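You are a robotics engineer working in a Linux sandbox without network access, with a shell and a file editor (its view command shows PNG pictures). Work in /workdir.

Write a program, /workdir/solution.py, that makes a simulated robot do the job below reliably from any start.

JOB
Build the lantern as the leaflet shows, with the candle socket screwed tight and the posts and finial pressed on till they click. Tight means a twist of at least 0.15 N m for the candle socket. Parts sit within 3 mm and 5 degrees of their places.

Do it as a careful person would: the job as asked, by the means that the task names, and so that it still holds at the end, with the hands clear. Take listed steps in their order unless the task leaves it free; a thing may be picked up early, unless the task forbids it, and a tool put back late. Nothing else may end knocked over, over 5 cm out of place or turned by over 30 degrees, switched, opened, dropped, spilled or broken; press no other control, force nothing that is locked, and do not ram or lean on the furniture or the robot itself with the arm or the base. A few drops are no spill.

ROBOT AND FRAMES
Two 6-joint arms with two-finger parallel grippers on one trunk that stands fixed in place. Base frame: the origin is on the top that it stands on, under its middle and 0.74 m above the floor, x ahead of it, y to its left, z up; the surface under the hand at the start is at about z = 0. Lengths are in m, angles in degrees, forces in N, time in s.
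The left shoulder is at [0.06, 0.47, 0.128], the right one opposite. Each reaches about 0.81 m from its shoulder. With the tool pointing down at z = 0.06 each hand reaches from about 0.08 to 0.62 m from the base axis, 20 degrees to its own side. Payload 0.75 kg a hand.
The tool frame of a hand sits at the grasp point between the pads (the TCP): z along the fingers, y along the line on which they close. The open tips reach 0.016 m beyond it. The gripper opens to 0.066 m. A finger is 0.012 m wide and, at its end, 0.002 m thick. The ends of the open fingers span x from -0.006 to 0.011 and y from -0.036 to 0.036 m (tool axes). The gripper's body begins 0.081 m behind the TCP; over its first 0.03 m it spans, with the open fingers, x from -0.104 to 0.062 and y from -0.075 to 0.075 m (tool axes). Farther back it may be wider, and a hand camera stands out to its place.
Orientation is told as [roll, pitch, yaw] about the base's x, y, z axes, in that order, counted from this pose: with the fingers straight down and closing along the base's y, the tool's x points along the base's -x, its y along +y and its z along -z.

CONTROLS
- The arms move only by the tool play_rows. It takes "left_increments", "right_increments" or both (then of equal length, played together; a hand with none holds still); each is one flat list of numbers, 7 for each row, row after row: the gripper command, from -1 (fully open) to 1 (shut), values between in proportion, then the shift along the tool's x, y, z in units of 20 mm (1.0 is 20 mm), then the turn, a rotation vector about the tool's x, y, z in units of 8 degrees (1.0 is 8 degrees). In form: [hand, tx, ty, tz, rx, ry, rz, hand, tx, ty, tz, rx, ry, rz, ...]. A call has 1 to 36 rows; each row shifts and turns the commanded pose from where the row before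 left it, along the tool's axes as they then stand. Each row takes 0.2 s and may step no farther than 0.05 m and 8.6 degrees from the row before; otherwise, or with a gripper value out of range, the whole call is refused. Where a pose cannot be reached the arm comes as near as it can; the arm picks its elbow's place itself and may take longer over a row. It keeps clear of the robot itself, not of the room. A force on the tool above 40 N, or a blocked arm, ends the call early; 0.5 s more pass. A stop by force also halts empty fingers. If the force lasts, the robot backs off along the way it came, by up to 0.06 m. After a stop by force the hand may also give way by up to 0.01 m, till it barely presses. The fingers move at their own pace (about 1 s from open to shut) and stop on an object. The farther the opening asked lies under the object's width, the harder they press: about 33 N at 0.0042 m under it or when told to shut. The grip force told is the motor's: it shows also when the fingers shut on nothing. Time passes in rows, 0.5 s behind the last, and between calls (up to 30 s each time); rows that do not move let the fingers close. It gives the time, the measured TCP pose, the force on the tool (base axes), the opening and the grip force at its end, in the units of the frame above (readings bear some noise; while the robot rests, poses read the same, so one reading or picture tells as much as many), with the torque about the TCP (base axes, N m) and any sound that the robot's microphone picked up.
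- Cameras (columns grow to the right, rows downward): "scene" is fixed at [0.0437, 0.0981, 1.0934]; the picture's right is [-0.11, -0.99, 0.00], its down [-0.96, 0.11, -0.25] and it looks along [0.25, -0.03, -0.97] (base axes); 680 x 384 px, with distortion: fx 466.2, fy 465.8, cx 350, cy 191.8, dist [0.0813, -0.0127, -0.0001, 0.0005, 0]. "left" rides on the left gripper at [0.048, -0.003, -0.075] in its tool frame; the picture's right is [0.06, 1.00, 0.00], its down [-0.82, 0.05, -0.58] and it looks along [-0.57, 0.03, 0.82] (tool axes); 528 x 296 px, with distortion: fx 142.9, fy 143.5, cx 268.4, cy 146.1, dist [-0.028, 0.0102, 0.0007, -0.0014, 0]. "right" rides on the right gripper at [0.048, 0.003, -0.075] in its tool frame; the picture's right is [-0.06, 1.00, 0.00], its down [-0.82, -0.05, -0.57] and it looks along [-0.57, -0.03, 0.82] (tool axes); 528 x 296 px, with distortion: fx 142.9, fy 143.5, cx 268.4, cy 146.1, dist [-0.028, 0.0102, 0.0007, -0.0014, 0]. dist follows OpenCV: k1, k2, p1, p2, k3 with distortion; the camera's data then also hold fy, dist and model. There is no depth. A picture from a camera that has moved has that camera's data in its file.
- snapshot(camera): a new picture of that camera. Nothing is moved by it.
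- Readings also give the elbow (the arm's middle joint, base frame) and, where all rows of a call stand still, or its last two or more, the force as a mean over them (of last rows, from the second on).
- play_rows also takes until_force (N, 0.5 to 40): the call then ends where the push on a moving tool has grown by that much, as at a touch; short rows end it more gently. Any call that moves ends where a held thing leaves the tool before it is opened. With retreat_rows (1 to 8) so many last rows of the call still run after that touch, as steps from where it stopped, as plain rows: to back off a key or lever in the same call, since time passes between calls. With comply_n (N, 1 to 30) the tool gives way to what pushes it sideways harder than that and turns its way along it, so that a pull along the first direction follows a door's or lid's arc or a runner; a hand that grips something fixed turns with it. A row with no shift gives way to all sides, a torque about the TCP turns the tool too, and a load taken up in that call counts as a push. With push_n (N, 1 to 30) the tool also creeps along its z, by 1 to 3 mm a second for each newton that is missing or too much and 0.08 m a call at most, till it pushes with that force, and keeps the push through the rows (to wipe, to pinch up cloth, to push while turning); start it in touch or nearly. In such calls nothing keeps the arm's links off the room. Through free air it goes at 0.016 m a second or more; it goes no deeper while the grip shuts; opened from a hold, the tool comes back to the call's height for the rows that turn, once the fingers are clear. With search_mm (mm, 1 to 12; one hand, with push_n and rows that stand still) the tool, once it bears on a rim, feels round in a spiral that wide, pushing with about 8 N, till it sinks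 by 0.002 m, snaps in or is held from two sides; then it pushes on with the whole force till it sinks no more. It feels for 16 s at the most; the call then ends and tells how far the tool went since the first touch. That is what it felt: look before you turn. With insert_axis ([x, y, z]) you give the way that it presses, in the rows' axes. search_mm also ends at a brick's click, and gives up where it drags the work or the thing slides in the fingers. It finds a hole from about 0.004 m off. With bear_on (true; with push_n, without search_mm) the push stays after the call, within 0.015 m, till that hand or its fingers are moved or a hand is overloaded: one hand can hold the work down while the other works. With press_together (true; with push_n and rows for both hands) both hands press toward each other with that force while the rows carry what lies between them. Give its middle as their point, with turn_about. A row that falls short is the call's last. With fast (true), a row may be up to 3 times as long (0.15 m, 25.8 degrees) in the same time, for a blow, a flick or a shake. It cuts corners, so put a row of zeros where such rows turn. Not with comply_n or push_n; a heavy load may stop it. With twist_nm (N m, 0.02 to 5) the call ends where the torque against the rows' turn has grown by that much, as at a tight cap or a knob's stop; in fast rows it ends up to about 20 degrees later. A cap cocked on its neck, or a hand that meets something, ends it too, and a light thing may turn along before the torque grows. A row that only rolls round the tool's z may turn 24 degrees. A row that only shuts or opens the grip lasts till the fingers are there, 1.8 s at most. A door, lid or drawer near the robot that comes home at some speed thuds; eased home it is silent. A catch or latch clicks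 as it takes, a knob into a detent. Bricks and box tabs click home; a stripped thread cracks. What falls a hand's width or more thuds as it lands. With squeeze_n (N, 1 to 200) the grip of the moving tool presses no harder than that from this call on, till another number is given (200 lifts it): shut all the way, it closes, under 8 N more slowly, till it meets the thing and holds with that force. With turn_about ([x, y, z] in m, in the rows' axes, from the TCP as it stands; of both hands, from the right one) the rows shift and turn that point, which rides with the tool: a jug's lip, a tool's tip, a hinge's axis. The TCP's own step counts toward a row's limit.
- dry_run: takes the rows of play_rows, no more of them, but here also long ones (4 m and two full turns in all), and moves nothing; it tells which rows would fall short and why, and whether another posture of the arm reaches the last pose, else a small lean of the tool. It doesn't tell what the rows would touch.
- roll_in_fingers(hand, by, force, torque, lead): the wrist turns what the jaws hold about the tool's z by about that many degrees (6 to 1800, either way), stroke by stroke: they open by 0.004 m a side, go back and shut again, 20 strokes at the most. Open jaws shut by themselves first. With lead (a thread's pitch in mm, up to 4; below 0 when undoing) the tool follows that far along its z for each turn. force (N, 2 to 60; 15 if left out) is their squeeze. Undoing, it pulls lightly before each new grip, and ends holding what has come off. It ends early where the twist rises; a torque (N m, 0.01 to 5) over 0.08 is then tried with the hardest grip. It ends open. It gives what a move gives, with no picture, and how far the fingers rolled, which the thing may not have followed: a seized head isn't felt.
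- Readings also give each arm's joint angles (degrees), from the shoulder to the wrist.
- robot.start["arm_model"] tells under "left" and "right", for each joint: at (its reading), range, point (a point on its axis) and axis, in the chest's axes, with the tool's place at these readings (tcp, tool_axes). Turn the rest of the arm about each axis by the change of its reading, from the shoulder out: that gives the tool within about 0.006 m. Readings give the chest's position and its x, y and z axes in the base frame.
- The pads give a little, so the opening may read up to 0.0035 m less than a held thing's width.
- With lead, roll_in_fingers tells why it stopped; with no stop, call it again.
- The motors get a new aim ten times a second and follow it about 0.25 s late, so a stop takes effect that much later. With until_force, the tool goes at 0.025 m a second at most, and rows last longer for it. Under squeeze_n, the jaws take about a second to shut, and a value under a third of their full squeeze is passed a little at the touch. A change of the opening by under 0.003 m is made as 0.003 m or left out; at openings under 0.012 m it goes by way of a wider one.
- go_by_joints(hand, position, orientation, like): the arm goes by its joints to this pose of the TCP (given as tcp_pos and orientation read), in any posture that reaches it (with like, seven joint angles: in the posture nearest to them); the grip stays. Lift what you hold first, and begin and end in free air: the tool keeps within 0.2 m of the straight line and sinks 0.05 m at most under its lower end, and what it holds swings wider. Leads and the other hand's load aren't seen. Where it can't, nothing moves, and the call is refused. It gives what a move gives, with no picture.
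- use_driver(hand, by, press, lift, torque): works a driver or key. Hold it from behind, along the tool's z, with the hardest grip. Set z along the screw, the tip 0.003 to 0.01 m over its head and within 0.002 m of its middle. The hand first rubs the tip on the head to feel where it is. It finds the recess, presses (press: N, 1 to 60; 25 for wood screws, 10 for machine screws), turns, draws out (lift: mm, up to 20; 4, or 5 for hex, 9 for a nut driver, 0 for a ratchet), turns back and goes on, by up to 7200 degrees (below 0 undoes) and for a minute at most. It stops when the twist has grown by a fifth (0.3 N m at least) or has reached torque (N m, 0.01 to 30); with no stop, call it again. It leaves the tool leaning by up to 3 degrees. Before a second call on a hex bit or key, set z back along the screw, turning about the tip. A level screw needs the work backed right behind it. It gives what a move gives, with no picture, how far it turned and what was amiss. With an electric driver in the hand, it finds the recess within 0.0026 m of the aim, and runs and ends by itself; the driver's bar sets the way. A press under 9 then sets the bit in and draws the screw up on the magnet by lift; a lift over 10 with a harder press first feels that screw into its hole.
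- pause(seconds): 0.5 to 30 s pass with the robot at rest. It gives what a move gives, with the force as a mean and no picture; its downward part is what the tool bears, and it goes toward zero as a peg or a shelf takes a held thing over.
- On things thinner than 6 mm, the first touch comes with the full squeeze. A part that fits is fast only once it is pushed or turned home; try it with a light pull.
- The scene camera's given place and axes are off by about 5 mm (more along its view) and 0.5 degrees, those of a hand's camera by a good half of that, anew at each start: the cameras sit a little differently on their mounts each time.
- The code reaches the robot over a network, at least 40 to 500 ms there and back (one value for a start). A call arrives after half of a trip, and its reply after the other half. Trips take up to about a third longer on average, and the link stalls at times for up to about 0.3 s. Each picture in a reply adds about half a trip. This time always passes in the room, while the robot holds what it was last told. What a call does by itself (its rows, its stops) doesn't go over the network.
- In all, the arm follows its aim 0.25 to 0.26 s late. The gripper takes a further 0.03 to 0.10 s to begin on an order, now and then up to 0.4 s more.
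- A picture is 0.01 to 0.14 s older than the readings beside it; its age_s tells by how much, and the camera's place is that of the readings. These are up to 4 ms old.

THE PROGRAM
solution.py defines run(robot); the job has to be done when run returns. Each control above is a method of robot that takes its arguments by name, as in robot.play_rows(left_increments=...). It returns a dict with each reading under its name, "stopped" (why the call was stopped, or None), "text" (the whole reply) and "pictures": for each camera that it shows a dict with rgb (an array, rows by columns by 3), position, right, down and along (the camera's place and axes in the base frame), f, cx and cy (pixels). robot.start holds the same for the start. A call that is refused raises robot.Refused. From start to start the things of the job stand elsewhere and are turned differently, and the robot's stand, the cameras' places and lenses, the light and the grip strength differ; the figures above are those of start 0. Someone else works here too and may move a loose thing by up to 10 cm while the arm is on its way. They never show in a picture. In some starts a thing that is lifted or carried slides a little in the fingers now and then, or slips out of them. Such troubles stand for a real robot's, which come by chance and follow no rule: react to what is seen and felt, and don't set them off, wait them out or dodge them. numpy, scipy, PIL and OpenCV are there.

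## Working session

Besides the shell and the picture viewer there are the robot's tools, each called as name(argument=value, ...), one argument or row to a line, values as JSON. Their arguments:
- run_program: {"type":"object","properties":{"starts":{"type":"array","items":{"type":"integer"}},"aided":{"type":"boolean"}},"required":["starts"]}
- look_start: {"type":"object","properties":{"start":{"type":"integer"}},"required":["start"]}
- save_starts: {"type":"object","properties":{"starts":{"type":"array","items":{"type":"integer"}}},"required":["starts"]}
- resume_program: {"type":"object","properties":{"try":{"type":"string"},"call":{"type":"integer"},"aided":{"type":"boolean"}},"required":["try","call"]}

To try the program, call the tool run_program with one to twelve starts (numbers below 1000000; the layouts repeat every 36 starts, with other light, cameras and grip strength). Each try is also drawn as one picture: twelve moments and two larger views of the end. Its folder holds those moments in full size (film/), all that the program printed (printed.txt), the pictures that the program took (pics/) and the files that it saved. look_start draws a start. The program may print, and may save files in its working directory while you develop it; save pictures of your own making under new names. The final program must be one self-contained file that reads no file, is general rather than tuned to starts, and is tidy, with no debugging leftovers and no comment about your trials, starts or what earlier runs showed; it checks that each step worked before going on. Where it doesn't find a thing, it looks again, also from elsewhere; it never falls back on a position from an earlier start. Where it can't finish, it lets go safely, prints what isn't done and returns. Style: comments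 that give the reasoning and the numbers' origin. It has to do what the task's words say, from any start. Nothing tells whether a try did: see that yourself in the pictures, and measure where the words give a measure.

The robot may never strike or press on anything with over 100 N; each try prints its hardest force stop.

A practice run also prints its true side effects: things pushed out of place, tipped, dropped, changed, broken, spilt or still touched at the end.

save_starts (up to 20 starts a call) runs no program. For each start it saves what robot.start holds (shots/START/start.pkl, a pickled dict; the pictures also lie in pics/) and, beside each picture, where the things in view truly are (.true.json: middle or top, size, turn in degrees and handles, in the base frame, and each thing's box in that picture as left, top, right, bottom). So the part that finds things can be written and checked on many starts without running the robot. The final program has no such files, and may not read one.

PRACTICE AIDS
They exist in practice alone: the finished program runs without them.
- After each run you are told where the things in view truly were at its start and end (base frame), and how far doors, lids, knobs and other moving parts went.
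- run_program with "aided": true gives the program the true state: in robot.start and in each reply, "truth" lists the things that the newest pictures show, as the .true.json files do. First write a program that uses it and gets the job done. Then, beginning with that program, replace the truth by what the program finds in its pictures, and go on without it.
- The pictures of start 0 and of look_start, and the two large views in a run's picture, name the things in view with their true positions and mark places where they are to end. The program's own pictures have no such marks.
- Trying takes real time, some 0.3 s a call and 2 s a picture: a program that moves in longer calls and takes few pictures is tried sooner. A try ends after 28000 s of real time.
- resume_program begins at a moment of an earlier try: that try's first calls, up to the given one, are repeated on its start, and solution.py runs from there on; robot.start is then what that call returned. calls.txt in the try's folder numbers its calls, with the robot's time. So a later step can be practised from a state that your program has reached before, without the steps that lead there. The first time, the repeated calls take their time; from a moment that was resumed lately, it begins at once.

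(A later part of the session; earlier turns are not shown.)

```bash
cd /workdir && cat src/40_motion.py src/50_plan.py
```

```text
# ---------------------------------------------------------------------------------- keeping clear

OPEN = 66 * MM


@functools.lru_cache(None)
def finger_balls(width):
    """Balls (x, y, z, radius) that fill the two tapering fingers, in the tool frame."""
    balls = []
    for z in (15, 10, 3, -6, -18, -32, -48, -62):
        radius = np.interp(z, (-55, -35, -15, 5, 16), (25, 23, 15.5, 7, 2)) / 2
        near, far = np.interp(z, (-62, -40, 16), (26, 20, 8.3)), np.interp(z, (-55, 16), (-28, -1.5))
        for x, side in itertools.product(np.linspace(far + 0.7 * radius, near - 0.7 * radius, 3), (1, -1)):
            balls.append((x, side * (width / MM / 2 + radius), z, radius))
    return np.array(balls) * MM


# Rail, motor housing, camera and wrist, as the other hand's camera shows them, and 3 mm more.
HAND_BALLS = np.array([(x, y, -84, 16) for x in (-18, 10) for y in range(-63, 64, 18)]
                      + [(x, y, z, 19) for x in (-45, -72, -101) for y in (-11, 11) for z in (-105, -122)]
                      + [(52, 0, -81, 15), (38, 0, -104, 15)] + [(0, 0, z, 46) for z in (-130, -165, -200)]) * MM
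FOREARM_BALLS = np.array([(0, 0, z, 36 if 90 < z < 200 else 52) for z in range(0, 281, 40)]) * MM
UPPER_ARM_BALLS = np.array([(0, 0, z, 52) for z in range(130, 311, 45)]) * MM


def load_balls(shape, frame):
    """Points all over a held shape, as balls without a radius."""
    points = []
    for middle, half in shape.bulk:
        size = half if len(half) == 3 else half[[0, 0, 1]]
        grid = np.array(list(itertools.product(*(np.linspace(-1, 1, 2 + int(h / 0.012)) for h in size))))
        if len(half) == 2:
            grid[:, :2] = unit(grid[:, :2])
        points.append(middle + size * grid[np.abs(grid).max(axis=1) > 0.7])
    return np.pad(carry(frame, np.vstack(points)), ((0, 0), (0, 1)))


def arm_balls(width, load=None):
    """Balls that fill the upper arm, the forearm and the hand with its load, and what their gaps count.
    The fingers' place is known much better than the outline of the rest, so theirs count threefold."""
    hand = [(HAND_BALLS, 1), (finger_balls(round(width, 3)), 3)]
    if load is not None:
        hand.append((load_balls(load.shape, load.local), 1))
    return [np.vstack([np.c_[balls, np.full(len(balls), gain)] for balls, gain in link])
            for link in ([(UPPER_ARM_BALLS, 1)], [(FOREARM_BALLS, 1)], hand)]


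def gaps_to(things, points, far):
    """How far each point is from the bulk of some (shape, pose) pairs, as long as that is not far."""
    gaps, squares = np.full(len(points), far), np.square(points).sum(axis=1)
    for shape, frame in things:
        for middle, half in shape.bulk:
            middle = carry(frame, middle)
            near = np.flatnonzero(squares - 2 * points @ middle + middle @ middle < (np.linalg.norm(half) + far) ** 2)
            local = np.abs((points[near] - middle) @ frame[:3, :3])
            beyond = (local if len(half) == 3 else np.c_[np.hypot(local[:, 0], local[:, 1]), local[:, 2]]) - half
            distance = np.linalg.norm(np.maximum(beyond, 0), axis=1) + np.minimum(beyond.max(axis=1), 0)
            gaps[near] = np.minimum(gaps[near], distance)
    return gaps


class Room:
    """Tells how far one arm stays from the table and from a list of (shape, pose) pairs."""

    def __init__(self, world, hand, things, balls, table=True):
        self.world, self.hand, self.things, self.balls, self.table = world, hand, things, balls, table
        self.radius, self.gain = np.vstack(balls)[:, 3:].T

    def clearance(self, joints):
        """The least gap for each row of joints; gaps over 5 cm are not told apart."""
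        joints = np.atleast_2d(joints)
        if len(joints) >= 400:
            return np.concatenate([self.clearance(some) for some in np.array_split(joints, len(joints) // 200)])
        points = np.concatenate([balls[:, :3] @ frame[:, :3, :3].transpose(0, 2, 1) + frame[:, None, :3, 3]
                                 for balls, frame in zip(self.balls, self.world.links(self.hand, joints))], axis=1)
        gaps = gaps_to(self.things, points.reshape(-1, 3), 0.11).reshape(points.shape[:2])
        if self.table:
            gaps = np.minimum(gaps, points[..., 2])
        return np.minimum(((gaps - self.radius) * self.gain).min(axis=1), 0.05)

    def route(self, start, goal):
        """Joint waypoints from start to goal: straight if that is free, else up and over."""
        def lifted(joints, height):
            return np.clip(solve(self.hand, raised(forward(self.hand, joints), height)), JOINT_LOW, JOINT_HIGH)

        def trials():
            yield [start, goal]
            for up, down in sorted(itertools.product((0, 0.03, 0.07, 0.12, 0.18), repeat=2), key=sum)[1:]:
                yield [start, lifted(start, up), lifted(goal, down), goal]
            random = self.world.random
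            for count in range(400):
                ends = lifted(start, random.uniform(0, 0.12)), lifted(goal, random.uniform(0, 0.12))
                ways = np.linspace(*ends, 3 + count % 2)[1:-1]
                ways = ways + random.normal(size=ways.shape) * (18, 14, 14, 25, 20, 25) * DEG * (0.5 + count / 300)
                yield [start, ends[0], *np.clip(ways - (0, 10 * DEG, 0, 0, 0, 0), JOINT_LOW, JOINT_HIGH), ends[1], goal]

        # In mid-air the arm cuts corners and trails by a centimetre or two; near the ends it may
        # be as close to things as the ends themselves are.
        ends = self.clearance(np.array([start, goal]))
        if ends[1] < -4 * MM:
            raise NoWay(f"there is no room for the {self.hand} arm")
        best, shortfall = None, np.inf
        for count, trial in enumerate(trials()):
            path = np.vstack([start, *between(trial, 2.5 * DEG)])
            gone = np.cumsum(np.append(0, np.linalg.norm(np.diff(path, axis=0), axis=1))) * 0.3
            wanted = np.minimum(0.022, np.minimum(ends[0] + 0.25 * gone, ends[1] + 0.25 * (gone[-1] - gone)))
            gaps = self.clearance(path)
            short = (wanted - gaps).max() + (gaps < np.minimum(ends.min() - MM, 4 * MM)).any()
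            if short < shortfall:
                best, shortfall = trial, short
            if shortfall < (2 + count / 25) * MM:
                return best
        raise NoWay(f"the {self.hand} arm has no free way")


def between(waypoints, step):
    """Rows of joints, no more than a step apart, that lead from the first waypoint through the rest."""
    return [row for a, b in zip(waypoints, waypoints[1:]) if np.abs(b - a).max() > 1e-6
            for row in np.linspace(a, b, 1 + int(np.ceil(np.abs(b - a).max() / step)))[1:]]


# ---------------------------------------------------------------------------------- moving

# In N m per radian, from the force that the readings tell for a command beyond a stop.
STIFFNESS = np.array([66, 160, 212, 100, 100, 30])


def lag(joints):
    """How far friction keeps each joint behind its command, as moves to and fro show it. The
    shoulder's grows with the load as the arm stretches out."""
    return np.array([0.33 * DEG, 0.52 * DEG + 0.0068 * joints[1], 0.42 * DEG, 0.05 * DEG, 0.05 * DEG, 0.25 * DEG])


def sides(change):
    """The side to which each joint's command leads for a move: none where it hardly has to turn."""
    return np.clip(change / (0.12 * DEG), -1, 1)


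def resting_pose(world, hand):
    """A pose close to the shoulder, clear of the work, that hides little of it from the scene camera."""
    eye = world.camera("scene")[0][:3, 3]
    spots = np.array(list(itertools.product(np.arange(0.03, 0.54, 0.03), np.arange(-0.45, 0.63, 0.03), [0.0])))
    poses = []
    for outward, (radius, height, lean) in itertools.product((20, 45, 70, 95), ((0.2, 0.3, 0), (0.3, 0.42, 40))):
        towards = -SENSE[hand] * outward * DEG
        poses.append(pose(SHOULDER[hand] * (1, 1, 0) + turn(2, towards) @ (radius, 0, height),
                          tool_axes(towards, lean * DEG)))
    room = Room(world, hand, world.scene(()), arm_balls(OPEN))
    return min((tool for tool in poses if room.clearance(solve(hand, tool))[0] > 0.03), key=lambda tool: np.isfinite(
        first_hits(world.arm(hand, solve(hand, tool)), eye, unit(spots - eye))[0]).sum())


class Arms:
    """Drives the arms to true poses, through their readings' errors and their joints' friction."""

    def __init__(self, robot, world):
        self.robot, self.world = robot, world
        self.reply = robot.start
        self.opening = dict.fromkeys(HANDS, OPEN)
        self.aim = dict(world.joints)       # the commanded joints, as far as they are known
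        self.rest = {hand: resting_pose(world, hand) for hand in HANDS}

    def call(self, control, **arguments):
        try:
            self.reply = dict(getattr(self.robot, control)(**arguments))
        except self.robot.Refused as refusal:
            raise Trouble(f"{control} was refused: {refusal}") from None
        # A row that is out of reach also ends the call, but is told under a name of its own.
        self.reply["stopped"] = next((name for name in self.reply if "out of reach" in name), self.reply["stopped"])
        for hand in HANDS:
            self.world.read_joints(hand, solve(hand, read_pose(self.reply, hand)))
            self.world.width[hand] = self.reply[hand + "_width"]
        return self.reply

    def play(self, hand, aims, **options):
        """Plays one row for each row of joints, or more where the step is too long for one."""
        rows, last = [], forward(hand, self.aim[hand])
        for tool in forward(hand, np.array(aims)):
            step = inverse(last) @ tool
            shift, twist = step[:3, 3], spin_of(step[:3, :3])
            count = int(max(np.linalg.norm(shift) / 0.048, np.linalg.norm(twist) / (8.4 * DEG))) + 1
            rows += [[1 - 2 * self.opening[hand] / OPEN, *(shift @ spin(twist * k / count) / count / 0.02),
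                      *(twist / count / (8 * DEG))] for k in range(count)]
            last = tool
        for first in range(0, len(rows), 36):
            self.call("play_rows", **{hand + "_increments": np.ravel(rows[first:first + 36]).tolist()}, **options)
            if self.reply["stopped"]:
                break
        stopped, joints = self.reply["stopped"] or "", self.world.joints[hand]
        if "on the row's line" in stopped:
            way = np.array([self.aim[hand], *between([self.aim[hand], *aims], 0.05 * DEG)])
            joints = way[np.linalg.norm((forward(hand, way) - forward(hand, joints))[:, :3, 3], axis=1).argmin()]
        elif "out of reach" in stopped:
            self.world.barred[hand].append(aims[-1])
        self.aim[hand] = joints if stopped else aims[-1]
        return self.reply

    def room(self, hand):
        world, load = self.world, self.world.load(hand)
        return Room(world, hand, world.scene([OTHER[hand]], [load]),
                    arm_balls(max(world.width[hand], self.opening[hand]), load))

    def free(self, reply):
        if reply["stopped"]:
            raise Trouble(f"a move was cut short: {reply['stopped']}")

    def arrive(self, hand, route, tool, trust):
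        """Plays a route and ends it from half a degree beyond the friction's reach, with every joint
        turning as it will when the tool sinks. The lag is then known, and with it the command;
        trust is how much this one reading counts in that, as each move has some noise of its own."""
        goal = route[-1]
        change = self.world.joints_for(hand, raised(tool, -0.01)) - goal
        way, behind = np.where(change > -0.02 * DEG, 1, -1), lag(goal)
        rest = goal + sides(change) * behind
        rows = between(route[:-1] + [goal - way * (behind + 0.5 * DEG)], 6 * DEG)
        self.free(self.play(hand, rows + rows[-1:] + [goal + way * behind] * 2 + [rest]))
        self.aim[hand] = rest + trust * (self.world.joints[hand] - goal)

    def travel(self, hand, tool, *next_poses):
        """Goes to a pose round whatever is in the way, ready to sink from there. The other arm
        withdraws if it hinders that or the poses that come next."""
        world, other = self.world, OTHER[hand]
        goals = world.joints_for(hand, np.array([tool, *next_poses]))
        if joint_room(goals[0]) < -3 * DEG:
            raise NoWay(f"the {hand} arm does not reach")
        balls = self.room(hand).balls
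        if Room(world, hand, world.arm(other, world.joints[other]), balls, table=False).clearance(goals).min() < 5 * MM:
            self.park(other)
        try:
            route = self.room(hand).route(world.joints[hand], goals[0])
        except NoWay:
            self.park(other)
            route = self.room(hand).route(world.joints[hand], goals[0])
        self.arrive(hand, route, tool, 1.0)

    def visit(self, hand, tool):
        """Goes roughly to a pose, which is enough for a look."""
        goal = self.world.joints_for(hand, tool)
        if np.abs(goal - self.world.joints[hand]).max() > 3 * DEG:
            rows = between(self.room(hand).route(self.world.joints[hand], goal), 6 * DEG)
            self.free(self.play(hand, rows + rows[-1:]))

    def park(self, hand):
        self.visit(hand, self.rest[hand])

    def settle(self, hand, tool, near, point=(0, 0, 0)):
        """Moves to a pose close by, again and again until a point of the tool is near enough to its aim."""
        for count in range(5):
            error = carry(self.world.pose(hand), point) - carry(tool, point)
            if np.linalg.norm(error * (1, 1, 0.5)) < near * (1 + count / 8) and miss(self.world.pose(hand), tool)[1] < DEG:
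                return
            self.arrive(hand, [self.aim[hand], self.world.joints_for(hand, tool)], tool, 0.6)

    def line(self, hand, tool, step):
        """Rows straight to a pose, each joint's command leading by its lag."""
        start = self.world.pose(hand)
        twist = np.append(tool[:3, 3] - start[:3, 3], spin_of(tool[:3, :3] @ start[:3, :3].T))
        length = np.linalg.norm(twist[:3])
        count = int(length / step) + 1
        path = self.world.joints_for(hand, np.array([nudged(start, twist * k / count) for k in range(count + 1)]))
        return [joints + sides((joints - before) * count * min(0.01 / max(length, 1e-4), 1)) * lag(joints)
                for before, joints in zip(path, path[1:])]

    def slide(self, hand, tool, step=8 * MM, **options):
        rows = self.line(hand, tool, step)
        return self.play(hand, rows + rows[-1:], **options)

    def sink(self, hand, tool, step):
        """Slides gently down to a pose and tells how far short of it the tool stays. The force
        reading also jumps as friction changes, so a stop only counts once the tool gets no farther."""
        short = np.inf
        while True:
            stopped = self.slide(hand, tool, step, until_force=10)["stopped"]
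            before, short = short, self.world.pose(hand)[2, 3] - tool[2, 3]
            if not stopped or min(short, before - short) < 2 * MM:
                return short

    def heights(self, hand, most):
        """Heights up to the most to which the tool can rise straight, and the joints there."""
        heights = np.linspace(0, most, 21)
        joints = self.world.joints_for(hand, raised([self.world.pose(hand)] * len(heights), heights))
        reached = np.logical_and.accumulate((joint_room(joints) > -4 * DEG) | (heights == 0))
        return heights[reached], joints[reached]

    def rise(self, hand, height):
        self.free(self.slide(hand, raised(self.world.pose(hand), self.heights(hand, height)[0][-1]), 12 * MM))

    def withdraw(self, hand):
        """Rises straight until the hand and its load are 2 cm clear of everything."""
        heights, joints = self.heights(hand, 0.2)
        height = heights[np.minimum(self.room(hand).clearance(joints), 0.02).argmax()]
        if height > 0:
            self.rise(hand, height)

    def roll(self, hand, angle, step, **options):
        """Turns the tool about its own z, which takes the last joint alone."""
        count = int(abs(angle) / step) + 1
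        row = [1 - 2 * self.opening[hand] / OPEN, 0, 0, 0, 0, 0, angle / count / (8 * DEG)]
        self.call("play_rows", **{hand + "_increments": row * count}, **options)
        turned = self.aim[hand] + (0, 0, 0, 0, 0, SENSE[hand] * angle)
        self.aim[hand] = self.world.joints[hand] if self.reply["stopped"] else turned
        return self.reply

    def press(self, hand, point, force):
        """Presses a point straight down. A soft joint pushes by as much as its command lies beyond
        it, so each is sent as far ahead as its share of the force asks; 0 takes the push off."""
        joints = self.world.joints[hand]
        ahead = -force * (lever(point - self.world.pose(hand)[:3, 3]) @ jacobian(hand, joints))[2] / STIFFNESS
        aim = joints + ahead + sides(ahead) * lag(joints)
        return self.play(hand, [*np.linspace(self.aim[hand], aim, 5)[1:], aim, aim])

    def grip(self, hand, opening, **options):
        self.opening[hand] = opening
        return self.play(hand, [self.aim[hand]] * 3, **options)
# ---------------------------------------------------------------------------------- choosing grips

Plan = collections.namedtuple("Plan", "cost hand grip goal")
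# grips: (cost, tool pose on the part); width: of the part between the pads; opening: of the fingers
# round it; squeeze in N; lift: what frees it from where it stands; stroke: its way into its place;
# others: handlings that only serve to get it out of a tight spot.
Handling = collections.namedtuple("Handling", "grips width opening squeeze lift stroke others")
ALL_ROUND = np.arange(24) * 15 * DEG
SQUARE = np.arange(4) * 90 * DEG
STANDOFF = 50 * MM      # how far over a grip the free travel ends: the fingers then clear every part
HOVER = 25 * MM         # and how far over the start of a stroke


def pinches(point, depth, headings, leans, cost=0.0, middle=2.5):
    """Grips with the fingertips so many mm past a point. The fingers' middle lies 2.5 mm along the tool's x."""
    return [(cost, pose(np.array(point) * MM, tool_axes(towards, lean * DEG)) @ pose(np.array([-middle, 0, depth - 16]) * MM))
            for towards in headings for lean in leans]


def pane_grips():
    """On the top border, best in its middle, where the pane hangs straight."""
    return sum((pinches((along, 0, 119), 11, SQUARE[::2], range(-40, 71, 10), abs(along) / 40)
                for along in (0, 14, -14, 26, -26)), [])


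def frame_grips():
    """Across a bar, as deep as the table allows."""
    grips = []
    for side, along, lean in itertools.product(SQUARE, (0, 18, -18), range(-35, 56, 10)):
        low = 2.2 + 5 * np.cos(lean * DEG) + 5 * abs(np.sin(lean * DEG))
        grips += [(cost, pose(axes=turn(2, side)) @ grip)
                  for cost, grip in pinches((along, 56, low), 5, SQUARE[::2], [lean], abs(along) / 30)]
    return grips


def handling(grips, width, spare, squeeze, lift, stroke, *others):
    return Handling(grips, width * MM, min((width + 2 * spare) * MM, OPEN), squeeze, lift * MM, stroke * MM, others)


def by_the_ends(length):
    """For a lying part: this turns the hand by a right angle against a grip on its sides."""
    grips = [(1.0, pose(np.array([0, 0, length / 2]) * MM, turn(0, 90 * DEG)) @ grip)
             for _, grip in pinches((0, 0, 0), 6, SQUARE[::2], range(-60, 61, 10))]
    return handling([(cost, pose(axes=turn(2, side)) @ grip) for cost, grip in grips for side in SQUARE[1::2]],
                    length, 7, 15, 25, 0)


# Grips that lean by 45 degrees or so on a lying part lean as much the other way once it stands.
# Thin tin and wax get a light squeeze.
DISH = handling(pinches((0, 0, 11), 8.3, ALL_ROUND, (0, 12, -12, 24)), 53.5, 7, 6, 25, 17)
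SOCKET = handling(pinches((0, 0, 29), 8, ALL_ROUND, range(-135, 136, 9)), 28.5, 7, 200, 30, 12, by_the_ends(38.5))
# Screwing turns the hand round its own axis, which has to be the socket's.
SCREWING = handling(pinches((0, 0, 30), 9, ALL_ROUND, [0], middle=0), 28.5, 7, 200, 0, 0)
CANDLE = handling(pinches((0, 0, 44), 11, ALL_ROUND, range(-90, 91, 10)), 20, 8, 15, 25, 20)
POST = handling(pinches((0, 0, 114), 14, SQUARE, range(-90, 91, 10)), 23, 6, 200, 30, 15)
PANE = handling(pane_grips(), 4, 7, 200, 40, 131)
FRAME = handling(frame_grips(), 32, 7, 200, 25, 12)
ROOF = handling(pinches((0, 0, 60), 8, ALL_ROUND, range(-30, 61, 10)), 32, 7, 200, 25, 13)
FINIAL = handling(pinches((0, 0, 19.4), 8, ALL_ROUND, range(-90, 91, 6)), 28, 7, 200, 30, 12, by_the_ends(34))


def turned(frame, headings, cost=0.0):
    """Places that differ by a turn about the upright."""
    return [(cost, pose(frame[:3, 3], turn(2, towards) @ frame[:3, :3])) for towards in headings]


def strain(room, tools, heights):
    """A cost for each tool pose, also raised by some heights: 0 where the joints and the gaps are
    roomy, growing as either gets tight, infinite where it cannot be done."""
    _, first, back = np.unique(tools.reshape(-1, 16).round(4) + 0.0, axis=0, return_index=True, return_inverse=True)
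    distinct = tools.reshape(-1, 4, 4)[first]
    joints = np.array([room.world.joints_for(room.hand, raised(distinct, height)) for height in heights])
    spare = joint_room(joints).min(axis=0)
    # The fingers must close about level, and the wrist must not have to swing over on the way up.
    spare[(np.abs(distinct[:, 2, 1]) > 0.4) | (np.abs(joints[-1] - joints[0]).max(axis=1) > 70 * DEG)] = -1
    for barred in room.world.barred[room.hand]:
        spare[(np.abs(joints - barred).max(axis=2) < 12 * DEG).any(axis=0)] = -1
    gap = np.where(spare > -2 * DEG, 0.05, -1.0)
    for rows in joints:
        some = np.flatnonzero(gap > -2 * MM)
        if len(some):
            gap[some] = np.minimum(gap[some], room.clearance(rows[some]))
    cost = (np.maximum(1 - spare / (10 * DEG), 0) * 1.5 + np.maximum(-spare / DEG, 0) * 2
            + np.maximum(1 - gap / (15 * MM), 0) + np.maximum(1 - gap / (5 * MM), 0) * 4 + np.maximum(-gap / MM, 0) * 3
            + np.square(joints[0][:, [3, 5]] / (170 * DEG)).sum(axis=1) * 0.4)
    # A stretched arm is sluggish and turns each move's noise into a wide swing of elbow and wrist.
    cost += np.maximum((75 * DEG - joints[:, :, 2].min(axis=0)) / (25 * DEG), 0) ** 2
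    return np.where(gap > -2 * MM, cost, np.inf)[back.ravel()].reshape(tools.shape[:-2])


def slant(tools):
    """Upright fingers see and press best. Leaning ones do better with the camera under them, and
    they lean sideways only where nothing else will do."""
    lean = np.arccos(np.clip(-tools[..., 2, 2], -1, 1)) / (40 * DEG)
    return lean**2 * np.where(tools[..., 2, 0] > 0, 0.75, 0.5) + 8 * np.abs(tools[..., 2, 1])


def taking(world, hand, how, frames):
    """The cost of each grip on a part at each of some poses."""
    costs, grips = (np.array(column) for column in zip(*how.grips))
    tools = np.array(frames)[:, None] @ grips
    room = Room(world, hand, world.scene(()), arm_balls(how.opening))
    return costs + slant(tools) + strain(room, tools, (0, 0.2 * STANDOFF, 0.5 * STANDOFF, STANDOFF))


def placing(world, hand, part, how, grips, goals):
    """The cost of each (cost, pose) goal with each grip."""
    costs, frames = (np.array(column) for column in zip(*goals))
    tools = frames[:, None] @ grips
    room = Room(world, hand, world.scene((), [part]), arm_balls(how.opening))
    return costs[:, None] + slant(tools) + strain(room, tools, (0, how.stroke, max(how.stroke + HOVER, STANDOFF)))


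def choose(world, part, how, goals, starts=None):
    """The hand, the grip and the goal's number that take a part to one of its goals with the least
    strain: one plan for each pose that it might start from, or for the one that it has."""
    starts = [world.pose(part)] if starts is None else starts
    plans = [Plan(np.inf, None, None, None)] * len(starts)
    for hand in HANDS:
        first = taking(world, hand, how, starts)
        usable = np.flatnonzero(np.isfinite(first).any(axis=0))
        if len(usable):
            grips = np.array([how.grips[index][1] for index in usable])
            second = placing(world, hand, part, how, grips, goals)
            for start, costs in enumerate(first[:, usable] + second.min(axis=0)):
                best = costs.argmin()
                if costs[best] < plans[start].cost:
                    plans[start] = Plan(costs[best], hand, grips[best], second[:, best].argmin())
    return plans


def free_spots(world, part, count=8):
    """Spots of bare table, spread out, on which a part can be set down for a change of grip."""
    spots = grid(np.array([(0.1, -0.3), (0.46, 0.42)]), 0.02)
    gaps = gaps_to(world.scene((), [part]), spots + 0.01 * UP, 0.2)
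    merit = np.minimum(gaps - part.shape.radius, 0.06) - 0.1 * np.linalg.norm(spots - (0.27, 0.05, 0), axis=1)
    merit[gaps < part.shape.radius + 0.015] = -np.inf
    chosen = []
    while len(chosen) < count and np.isfinite(merit.max()):
        chosen.append(spots[merit.argmax()])
        merit[np.linalg.norm(spots - chosen[-1], axis=1) < 0.07] = -np.inf
    return chosen


def viewpoints(world, hand, point, ranges, rises):
    """Tool poses all round a point whose camera has it just past the fingertips, with their headings."""
    tools, headings = [], []
    for towards, distance, rise in itertools.product(ALL_ROUND, ranges, rises):
        axes = tool_axes(towards, (68 - rise) * DEG)
        sight = turn(2, towards) @ turn(1, rise * DEG)[:, 0]
        tools.append(pose(point - distance * sight - axes @ world.seat[hand][:3, 3], axes))
        headings.append(towards)
    return np.array(tools), np.array(headings)


def lookout(world, hand, marks, busy=(), across=None, ranges=(0.2, 0.25, 0.3), rises=(12, 25, 40)):
    """A pose from which a hand sees some points well, clear of the other arm where it is and at
    some poses to come; if a heading is given, it looks across that. Returns a cost and the pose."""
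    other = OTHER[hand]
    worker = [world.arm(other, world.joints_for(other, tool)) for tool in busy]
    room = Room(world, hand, world.scene([other] if busy else []) + sum(worker, []), arm_balls(OPEN))
    middle = marks.mean(axis=0)
    tools, headings = viewpoints(world, hand, middle, ranges, rises)
    joints = world.joints_for(hand, tools)
    cost = strain(room, tools, [0]) + np.linalg.norm(tools[:, :3, 3] - middle, axis=1) * 6
    cost += np.minimum(np.abs(joints - world.joints[hand]).sum(axis=1) / (120 * DEG), 0.6)
    if across is not None:
        cost += np.cos(headings - across) ** 2 * 1.5
    screens = world.scene([other] if busy else [])
    best = np.inf, None
    for index in np.argsort(cost)[:40]:
        if cost[index] >= best[0]:
            break
        eye = (tools[index] @ world.seat[hand])[:3, 3]
        total = cost[index] + 4 * (hidden(screens, eye, marks, 0.03) + max(1 - room.clearance(joints[index])[0] / 0.03, 0))
        if total < best[0]:
            best = total, tools[index]
    return best


# Where each part belongs, in the frame of what carries it.
DISH_PLACE = pose((0, 0, BASE_TOP))
SOCKET_START = pose((0, 0, BASE_TOP + 5 * MM))      # on the start of the thread
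SOCKET_PLACE = pose((0, 0, BASE_TOP + 2 * MM))      # three turns of 1 mm farther down, on the dish
CANDLE_PLACE = pose((0, 0, 19 * MM))
POST_PLACES = [pose((POST_OFFSET * x, POST_OFFSET * y, BASE_TOP)) for x, y in CORNERS]
PANE_PLACES = [pose(axes=turn(2, side)) @ pose((POST_OFFSET, 0, BASE_TOP), turn(2, 90 * DEG)) for side in SQUARE]
FRAME_PLACE = pose((0, 0, BASE_TOP + 130 * MM))
ROOF_PLACE = pose((0, 0, 0.8 * MM))
FINIAL_PLACE = pose((0, 0, 67.5 * MM))
# The leaflet's order of the panes, and their order round the lantern, anticlockwise from above.
PANES = ("green", "blue", "red", "yellow")
PANES_ROUND = ("red", "yellow", "blue", "green")
```

```bash
cd /workdir && cat src/60_find.py src/dev.py
```

```text
# ---------------------------------------------------------------------------------- finding things

TABLE = np.array([(-0.06, -0.58), (0.60, 0.72)])    # corners of the top, as far as the arms work on it
BACK = np.array([(0.36, -0.12), (0.60, 0.30)])      # the part of it, along the wall, where the leaflet can lean
FURNITURE = 4       # mm by which the shapes of the leaflet and the shelves may be wrong
MOVED = 0.12        # how far from its place a thing is looked for first: it may be moved by 10 cm


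def area_round(point, reach):
    return np.clip(point[:2] + reach * np.array([[-1], [1]]), *TABLE)


class Search:
    """Looks for a body, with all that rides on it, in one picture."""

    def __init__(self, world, picture, body):
        self.world, self.picture, self.body = world, picture, body
        self.family = world.family(body)
        # Pixels that show other known things, or lie on the picture's border, are covered.
        camera = world.camera(picture.camera)[0]
        columns, rows = np.meshgrid(*(np.arange(1, size, 3) for size in picture.size))
        rays = picture.rays(np.c_[columns.ravel(), rows.ravel()]) @ camera[:3, :3].T
        self.others = world.scene(without=[member for member, _ in self.family] + world.lost())
        mask = np.isfinite(first_hits(self.others, camera[:3, 3], rays)[0]).reshape(rows.shape)
        mask[[0, -1]], mask[:, [0, -1]] = True, True
        mask = cv2.resize(mask.astype(np.uint8), None, fx=3, fy=3, interpolation=cv2.INTER_NEAREST)
        self.covered = cv2.dilate(mask, np.ones((5, 5), np.uint8))
        # Most of the rest of the top is bare, which gives the table's colour in this light.
        tint, top = picture.tints(0.8), picture.pixels(carry(inverse(camera), grid(TABLE, 0.01)))[None]
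        bare = sample(tint, top)[sample(self.covered, top, cv2.INTER_NEAREST) == 0]
        self.tint = tint - np.median(bare if len(bare) else tint.reshape(-1, 3), axis=0).astype(np.float32)

    def judge(self, frame, shifts):
        """The best few (likeness, pose) among a pose's shifts. A few edges weed out most of them."""
        camera = self.world.camera(self.picture.camera)[0]
        edges = Edges(self.picture, camera, [(member.shape, local) for member, local in self.family], frame, [], -120)
        if np.sum(~edges.crease) < 10:
            return []
        edges.keep(self.world.random.permutation(len(edges)))
        for count, kept in ((16, 80), (120, 3)):
            some = copy.copy(edges)
            some.keep(slice(count))
            pixels = self.picture.pixels(some.seen + (shifts @ camera[:3, :3])[:, None])
            score = some.likeness(self.tint, self.covered, pixels, 1.6, strict=self.body.rough < FURNITURE)
            best = np.argsort(-score)[:kept]
            shifts, score = shifts[best], score[best]
        return [(value, pose(shift) @ frame) for value, shift in zip(score, shifts)]

    def merit(self, share):
        """How well the body matches where it is, from 0 to 1, given the share of its edges that fit."""
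        return share * sum(score for score, _ in self.judge(self.body.local, np.zeros((1, 3))))

    def scan(self, area, rest, period):
        """Slides the outline over an area of the table in all its turns; the best places come first.
        It is drawn anew for each tile, as it changes with the angle of view."""
        eye, radius = self.world.camera(self.picture.camera)[0][:3, 3], self.body.shape.radius
        tile = min(0.22 if self.picture.camera == "scene" else 0.1, (area[1] - area[0]).max())
        found = []
        for centre in grid(area, tile):
            pixel = np.linalg.norm(centre - eye) / self.picture.focal[0]
            shifts = grid(np.array([[-1, -1], [1, 1]]) * tile / 2, max(min(1.8 * pixel, radius / 7), 1.5 * MM))
            # From one turn to the next, the rim moves by some 6 px.
            for towards in np.arange(0, period + 1e-6, np.clip(6 * pixel / radius, 7 * DEG, 30 * DEG)):
                found += self.judge(pose(centre, turn(2, towards)) @ rest, shifts)
        return [frame for score, frame in sorted(found, key=lambda entry: -entry[0]) if score > 0.07]

    def candidates(self, area, rest, period, refuted):
        """The best few places that differ from each other and from refuted ones, and are not taken up."""
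        def among(frame, others, distance, angle):
            return any(np.less(miss(frame, other), (distance, angle)).all() for other in others)

        chosen, middle = [], self.body.shape.corners.mean(axis=0, keepdims=True)
        for frame in self.scan(area, rest, period):
            if (len(chosen) < 8 and not among(frame, chosen, 12 * MM, 20 * DEG) and not among(frame, refuted, 25 * MM, 50 * DEG)
                    and (self.body.large or gaps_to(self.others, carry(frame, middle), 0.01)[0] > -5 * MM)):
                chosen.append(frame)
        return chosen

    def place(self, area, rests, merit, refuted=(), least=MATCH):
        """Fits the body at the best places in turn and leaves it at the best of them, if enough of its
        edges match there and the match has some merit (1 is perfect). Tells whether it did. The first
        way to rest is the likely one; the others have more look-alikes than cases, and count half."""
        world, body = self.world, self.body
        before = best = world.save()
        merit /= 2 if body.large else 1     # more of a large thing is hidden, and little resembles it
        for odds, frames in [(0.5 if count else 1, self.candidates(area, *rest, refuted)) for count, rest in enumerate(rests)]:
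            for frame in frames:
                world.restore(before)
                world.spot(body, frame, doubt(6, 0.05, np.clip(0.4 / body.shape.radius, 4, 15), 0.3), self.picture.camera)
                share = world.observe(self.picture, body, whole=True, least=least) or 0
                value = odds * self.merit(share)
                if share >= least and value > merit:
                    best, merit = world.save(), value
        world.restore(best)
        return best is not before


class Eyes:
    """Takes the pictures, and moves idle hands to where they see what is wanted."""

    def __init__(self, robot, world, arms, things):
        self.robot, self.world, self.arms = robot, world, arms
        self.things = things        # what stands on the table at first, large things before small
        self.confirmed = set()      # what a hand has seen from close by
        self.upset = set()          # what may have fallen over
        self.fingers = world.add("fingers", None)

    def snapshot(self, camera):
        picture = Picture(camera, self.robot.snapshot(camera=camera)["pictures"][camera])
        if camera in HANDS:
            self.world.read_joints(camera, solve(camera, picture.given @ inverse(self.world.seat[camera])))
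        return picture

    def see_fingers(self, picture):
        world, hand = self.world, picture.camera
        self.fingers.shape = finger_shape(world.width[hand])
        world.put(self.fingers, np.eye(4), doubt(0.25, 0.15, 0.15), hand)
        world.observe(picture, self.fingers, arms=[OTHER[hand]])
        self.fingers.local = None

    def look(self, hand, *bodies, jump=4, anew=None):
        """Takes a picture and learns from the bodies in it; tells how well each one matched. Any of
        them may have crept a little since it was last seen, or jumped. One may be searched for
        anew round its place: from afar, a small thing's two ends are easily mixed up."""
        world, picture, shares = self.world, self.snapshot(hand), {}
        for body in dict.fromkeys(bodies):
            if body is None or not body.known or body.fast:
                continue
            if body is anew and body.parent is None and not body.large:
                Search(world, picture, body).place(area_round(body.local[:3, 3], 0.045), self.rests_near(body), 0.2)
            if body.parent == hand and body.slender:
                shares[body] = world.observe(picture, body)
            else:
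                world.loosen(body, 0.3 * body.give)
                shares[body] = world.track(picture, body, jump)
            # The few edges of a small thing may match by chance, so its colours have to agree as well.
            if (seen(shares[body]) and body not in self.confirmed and miss(world.pose(body), world.camera(hand)[0])[0] < 0.36
                    and (body.parent or body.large or Search(world, picture, body).merit(shares[body]) > 0.2)):
                self.confirmed.add(body)
        return shares

    def standing(self, large=False):
        return [body for body in self.things if body.known and body.parent is None and (body.large or not large)]

    def peer(self, marks, hands=HANDS, across=None, rises=(35, 50, 65)):
        """Takes the free hand that does it best to look at some points; tells which, if either can."""
        world = self.world
        views = [(*lookout(world, hand, marks, across=across, rises=rises), hand) for hand in hands if not world.load(hand)]
        for _, tool, hand in sorted(views, key=lambda view: view[0]):
            if tool is not None:
                with contextlib.suppress(NoWay):
                    self.arms.park(OTHER[hand])
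                    self.arms.opening[hand] = OPEN
                    self.arms.visit(hand, tool)
                    return hand
        return None

    def marks(self, body):
        return load_balls(body.shape, self.world.pose(body))[:, :3]

    def confirm(self, body, camera=None):
        """Has a hand check a thing's place from close by, each time across the last hand's view."""
        self.confirmed.discard(body)
        for _ in range(2):
            across = heading(self.world.pose(camera)[:3, 1]) + np.pi / 2 if camera in HANDS else None
            camera = self.peer(self.marks(body), across=across)
            if camera:
                self.look(camera, *self.standing(large=True), body.root, body, *self.standing(), anew=body)
            if body in self.confirmed:
                return True
        return False

    def rests_near(self, body):
        """A large thing with its load looks different from each side; it is taken to have been
        turned by less than 45 degrees. A small one rests as it did, unless it may have fallen over."""
        rests = body.rests
        if body.known and body.parent is None and body.large:
            return [(pose(axes=turn(2, -45 * DEG) @ body.local[:3, :3]), 90 * DEG)]
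        if body.known:
            rests = sorted(rests, key=lambda rest: abs(rest[0][2, 2] - self.world.pose(body)[2, 2]))
        return rests if body in self.upset or body.parent else rests[:1]

    def views(self, near):
        """Cameras with the areas to search in their pictures: from above first, then with the hands
        all over the table, beginning near a point and with what is hidden from above."""
        def remote(spot):
            cell = grid(area_round(spot, 0.1), 0.025)
            cell = cell[gaps_to(things, cell + 0.01 * UP, 0.02) > 0.015] + 0.02 * UP
            return np.linalg.norm(spot[:2] - near[:2]) - 0.015 * len(cell) * hidden(things, eye, cell)

        for area in (area_round(near, MOVED), TABLE):
            for hand in HANDS:
                self.arms.park(hand)
            yield "scene", area
        things, eye = self.world.scene(without=self.world.lost()), self.world.camera("scene")[0][:3, 3]
        for spot in sorted(grid(TABLE, 0.19), key=remote):
            hand = self.peer(grid(area_round(spot, 0.06), 0.06), rises=(50, 65, 80))
            if hand:
                self.look(hand, *self.standing(large=True))
                yield hand, area_round(spot, 0.13)

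    def lose(self, body, area):
        """Forgets where a thing is. Until it is found, the arms keep above all of an area."""
        height = max(carry(local, member.shape.corners)[:, 2].max() for member, local in self.world.family(body))
        body.haze = Shape().fills((area[1] - area[0]) / 2 / MM, 0, height / MM, at=area.mean(axis=0) / MM)
        body.local = None

    def find(self, body):
        """Makes sure of a thing's place, or else searches for it until a hand confirms a new one."""
        world, refuted, last = self.world, [], (body.parent, body.local)
        near, rests, area = np.append(TABLE.mean(axis=0), 0), self.rests_near(body), TABLE
        if body.known:
            world.loosen(body, 3 * body.give)
            near = world.pose(body)[:3, 3]
            area = area_round(near, MOVED + body.shape.radius)
            if self.confirm(body):
                return
        self.lose(body, area)
        try:
            for camera, region in self.views(near) if rests else ():
                if Search(world, self.snapshot(camera), body).place(region, rests, 0.15, refuted):
                    if self.confirm(body, camera):
                        return
                    refuted.append(body.local)
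                    self.lose(body, area)
            raise Trouble(f"the {body.name} is nowhere to be seen")
        except Trouble:
            body.parent, body.local = last
            self.upset.add(body)
            raise

    def overlook(self, leaflet, shelves, merit):
        """Searches one picture from above for all that is not found yet. Small things have look-alikes,
        and have to show the given merit; the furniture is partly out of view, and needs few edges."""
        world, picture = self.world, self.snapshot("scene")
        if not leaflet.known:
            Search(world, picture, leaflet).place(BACK, leaflet.rests, 0.06, least=0.3)
        if leaflet.known and not shelves.known:
            # The leaflet leans in the gap between the shelves.
            area = leaflet.local[1, 3] * np.array([0, 1]) + [(0.46, -0.06), (0.58, 0.06)]
            Search(world, picture, shelves).place(area, shelves.rests, 0.06, least=0.3)
        for body in self.things:
            if not body.known:
                Search(world, picture, body).place(TABLE, body.rests[:1], merit)

    def survey(self, base, leaflet, shelves):
        """Finds everything, and calibrates both arms on the base, whose square shows it best."""
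        for hand in HANDS:
            self.see_fingers(Picture(hand, self.robot.start["pictures"][hand]))
        for body in self.things:
            if not body.known:
                self.lose(body, TABLE)
        # At first the arms hide much, and then only a clear match counts.
        self.overlook(leaflet, shelves, 0.4)
        for hand in HANDS:
            self.arms.park(hand)
        self.overlook(leaflet, shelves, 0.15)
        if not shelves.known:
            raise Trouble("the leaflet and the shelves cannot be made out")
        if not base.known:
            self.find(base)
        for hand, (across, rise) in itertools.product(HANDS, ((0, 55), (90, 40), (45, 70))):
            if self.peer(self.marks(base), [hand], across * DEG, (rise, rise + 12)):
                if not seen(self.look(hand, *self.standing(large=True))[base]):
                    self.find(base)
        for body in self.things:
            if body not in self.confirmed:
                self.find(body)

    def check_table(self):
        """Looks from above whether one of the large things has been moved, as the arms might run into it."""
        world, picture = self.world, self.snapshot("scene")
        for body in self.standing(large=True):
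            share = world.track(picture, body, 6, whole=True)
            if share is not None and share < MATCH:
                Search(world, picture, body).place(area_round(body.local[:3, 3], MOVED), self.rests_near(body), 0.2, least=0.65)
# ======== DEV HOOKS ========
import pickle, os, time, json, builtins, traceback
SHORT={'lantern base':'base','drip dish':'dish','lantern candle':'candle','candle socket':'socket','roof finial':'finial','tin roof':'roof','top frame':'frame','post holder':'holder','pane holder':'rack','grooved post':'post'}
DEV=dict(n=0,k=0,truth=None,t=0,known={})
np.set_printoptions(linewidth=200,suppress=True,precision=1)
INRUN='/runs/' in os.getcwd()
def print(*a,**k):
    k.pop('flush',None)
    if INRUN:
        with open('log.txt','a') as f: builtins.print(*a,file=f,**k)
    else: builtins.print(*a,**k)
def note(*a):
    print(*a)
    if INRUN:
        with open('notes.txt','a') as f: builtins.print('t%.0f #%d k%d'%(DEV['t'],DEV['n'],DEV['k']),*a,file=f)
class Spy:
    def __init__(s,robot): s.r=robot;s.start=robot.start;s.Refused=robot.Refused
    def __getattr__(s,name):
        def f(**k):
            DEV['n']+=1
            r=getattr(s.r,name)(**k)
            if 'truth' in r: DEV['truth']=r['truth']
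            if name!='snapshot':
                DEV['t']=r['time']
                h=k.get('hand') or ('left' if 'left_increments' in k else 'right')
                o={a:(np.round(b,2).tolist() if isinstance(b,list) else b) for a,b in k.items() if 'incre' not in a and a!='hand'}
                extra={a:b for a,b in r.items() if not any(t in a for t in('tcp_pos','orientation','force','torque','width','joint','elbow','chest','text','time','truth','pictures','stopped','stops so'))}
                line='  #%d t%.0f %s r%d %s F%s w%.1f %s %s'%(DEV['n'],r['time'],h[0],len(k.get(h+'_increments',[]))//7,o or '',np.round(r.get(h+'_mean force',r[h+'_contact_force'])).astype(int),r[h+'_width']*1e3,(r['stopped'] or '').split(';')[0].replace('stopped in ','').replace('the ',''),extra or '')
                if 'twist_nm' in k: line+=' Mz %.2f'%r[h+'_ft_torque'][2]
                hard=(r['stopped'] and not ('asked' in r['stopped'])) or extra.keys()-{'heard'} or (r.get('heard') and 'snap' not in str(r.get('heard')))
                (note if hard else print)(line)
                with open('texts.txt','a') as t: t.write('#%d %s\n%s\n'%(DEV['n'],name,r['text']))
            return r
        return f
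def state_of(job):
    w=job.world;nm=lambda p:p if p is None or isinstance(p,str) else '@'+p.name
    return dict(state=w.state.copy(),spread=w.spread.copy(),bodies={k:(nm(b.parent),b.local,b.fast) for k,b in w.bodies.items()},joints=dict(w.joints),width=dict(w.width),
      arms={k:dict(getattr(job.arms,k)) for k in('aim','opening')},n=DEV['n'],k=DEV['k'],sides=job.sides,confirmed=[b.name for b in job.eyes.confirmed])
def restore(job,S):
    w=job.world;w.state,w.spread=S['state'].copy(),S['spread'].copy();w.joints.update(S['joints']);w.width.update(S['width'])
    for k,(p,l,f) in S['bodies'].items(): b=w.bodies[k];b.parent=w.bodies[p[1:]] if p and p[0]=='@' else p;b.local=l;b.fast=f
    for k,v in S['arms'].items(): getattr(job.arms,k).update(v)
    job.sides=S['sides'];job.eyes.confirmed={w.bodies[k] for k in S['confirmed']}
    DEV['n'],DEV['k']=S['n'],S['k']
def wrap(cls,name):
    def deco(g):
        f=getattr(cls,name);setattr(cls,name,lambda self,*a,**k:g(f,self,*a,**k))
    return deco
def twist_txt(a,b): return '[%.1f %.1f %.1f]mm [%.1f %.1f %.1f]d'%(*(a[:3,3]-b[:3,3])/MM,*spin_of(a[:3,:3]@b[:3,:3].T)/DEG)
lean=lambda T:int(round(np.arccos(np.clip(-T[2,2],-1,1))/DEG*(1 if T[2,0]<=1e-6 else -1)))
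def truths():
    T=DEV['truth'] or [];return list(T.values()) if isinstance(T,dict) else T
def short_of(t): return SHORT.get(t['name'],t['name'])
MID=dict(base=26,dish=6,socket=19.5,candle=30.5,post=63.5,frame=6.5,roof=39.5,finial=17,holder=12,rack=17)
def centre(w,b): return carry(w.pose(b),[0,0,MID.get(b.name.split()[0],64)*MM])
def truth_of(w,b):
    c=[t for t in truths() if short_of(t)==b.name.rstrip(' 1234')]
    return min(c,key=lambda t:np.linalg.norm(t['centre']-centre(w,b))) if c else None
def err_txt(job,b):
    w=job.world;t=truth_of(w,b)
    if t is None: return ''
    if b.name!='base':
        e=centre(w,b)-t['centre'];B=DEV['known'].get('base')
        if B is not None and np.linalg.norm(B-t['centre'])<.4: e=e-(centre(w,job.base)-B)
    else: DEV['known']['base']=np.array(t['centre']);e=centre(w,b)-t['centre']
    return 'E[%.1f %.1f %.1f]'%tuple(e/MM)
if INRUN:
  @wrap(Eyes,'snapshot')
  def _(f,self,camera):
    data=self.robot.snapshot(camera=camera)
    picture=Picture(camera,data['pictures'][camera])
    if camera in HANDS: self.world.read_joints(camera,solve(camera,picture.given@inverse(self.world.seat[camera])))
    DEV['k']+=1;os.makedirs('looks',exist_ok=True)
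    pickle.dump((camera,data['pictures'][camera],state_of(DEV['job']),data.get('truth')),open('looks/%03d.pkl'%DEV['k'],'wb'))
    for t in truths():
        n=short_of(t)
        if n in('base','holder','rack'):
            old=DEV['known'].get(n+'_');DEV['known'][n+'_']=(np.array(t['centre']),t['yaw'])
            if old and (np.linalg.norm(old[0]-t['centre'])>.0035 or abs(old[1]-t['yaw'])>2.5): note('   TRUE MOVE',n,(t['centre']-old[0])/MM,t['yaw']-old[1])
    return picture
  @wrap(Eyes,'look')
  def _(f,self,camera,*bodies,**k):
    w=self.world;before={b:(b.local.copy()) for b in bodies if b is not None and b.local is not None}
    r=f(self,camera,*bodies,**k)
    print('  look%d %s'%(DEV['k'],camera[0]),' '.join('%s:%.2f(%.1f %.1fd)%s'%(b.name.replace(' pane','').replace(' ',''),v,miss(before[b],b.local)[0]/MM,miss(before[b],b.local)[1]/DEG,err_txt(DEV['job'],b)) for b,v in r.items() if b in before and v is not None))
    pickle.dump(state_of(DEV['job']),open('looks/%03d_after.pkl'%DEV['k'],'wb'))
    return r
  @wrap(Search,'place')
  def _(f,self,area,*a,**k):
    t=time.process_time();r=f(self,area,*a,**k);b=self.body;T=truth_of(self.world,b) if r else None
    e=np.linalg.norm((centre(self.world,b)-T['centre'])[:2])/MM if T else -1
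    (note if not r or e>32 or DEV.get('step') else print)('  search',b.name,self.picture.camera,'k%d'%DEV['k'],r,'m%.2f'%(self.merit(1) if r else 0),'err %.0f'%e,'%.0fs'%(time.process_time()-t))
    return r
  @wrap(Eyes,'find')
  def _(f,self,body): print(' FIND',body.name);return f(self,body)
  for _n in('travel','slide'):
    @wrap(Arms,_n)
    def _(f,self,hand,tool,*a,**k):
        n0=DEV['n'];r=f(self,hand,tool,*a,**k)
        if DEV['n']>n0: print('     err',twist_txt(self.world.pose(hand),tool))
        return r
  @wrap(Arms,'sink')
  def _(f,self,*a):
    r=f(self,*a);(note if r>5.5*MM else print)('   short %.1f'%(r/MM));return r
  @wrap(Job,'take')
  def _(f,self,part,how,plan):
    print('TAKE',part.name,plan.hand,'lean',lean(self.world.pose(part)@plan.grip),'cost %.1f'%plan.cost);return f(self,part,how,plan)
  @wrap(Job,'set_down')
  def _(f,self,part,how,carrier,place):
    (print if carrier else note)('SET',part.name,'on',carrier and carrier.name,'lean',lean(self.world.pose(carrier)@place@inverse(part.local)));return f(self,part,how,carrier,place)
  @wrap(Job,'astray')
  def _(f,self,part,carrier,place):
    r=f(self,part,carrier,place)
    if r!=DEV.get('ast') and (DEV.get('ast') is None or abs(r-DEV['ast'])>1e-5): print('   astray %.1f'%(r/MM),twist_txt(self.world.pose(part),self.world.pose(carrier)@place)) if r<.05 else 0
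    DEV['ast']=r;return r
  @wrap(Job,'sweep')
  def _(f,self): r=f(self);print('SWEEP',r[0],r[2]/DEG);return r
  @wrap(Job,'recover')
  def _(f,self,trouble,regrip): note('TROUBLE',trouble,'regrip' if regrip else '');return f(self,trouble,regrip)
  def run(robot):
    robot=Spy(robot);first=0;me=os.getcwd().split('start')[-1].split('_')[0]
    R=json.load(open('/workdir/resume.json')) if os.path.exists('/workdir/resume.json') and robot.start['time']>0 else None
    if R: robot.start=pickle.load(open('/workdir/runs/%s/start.pkl'%R[0],'rb'))
    job=DEV['job']=Job(robot)
    if R: restore(job,pickle.load(open('/workdir/runs/%s/cp_%d.pkl'%tuple(R),'rb')));first=R[1]+1
    pickle.dump(dict(robot.start),open('start.pkl','wb'))
    try:
      for i,(name,step) in list(enumerate(job.steps()))[first:]:
        DEV['step']=i
        if not job.attempt(step): note('GAVE UP',name);builtins.print('GAVE UP',name);break
        pickle.dump(state_of(job),open('cp_%d.pkl'%i,'wb'));note('== %d'%i,name,'cpu %.0f'%time.process_time())
        if os.path.exists('/workdir/STOP'): break
      job.finish()
    except Exception: note('CRASH',traceback.format_exc());builtins.print('CRASH')
    job.eyes.snapshot('scene')
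```

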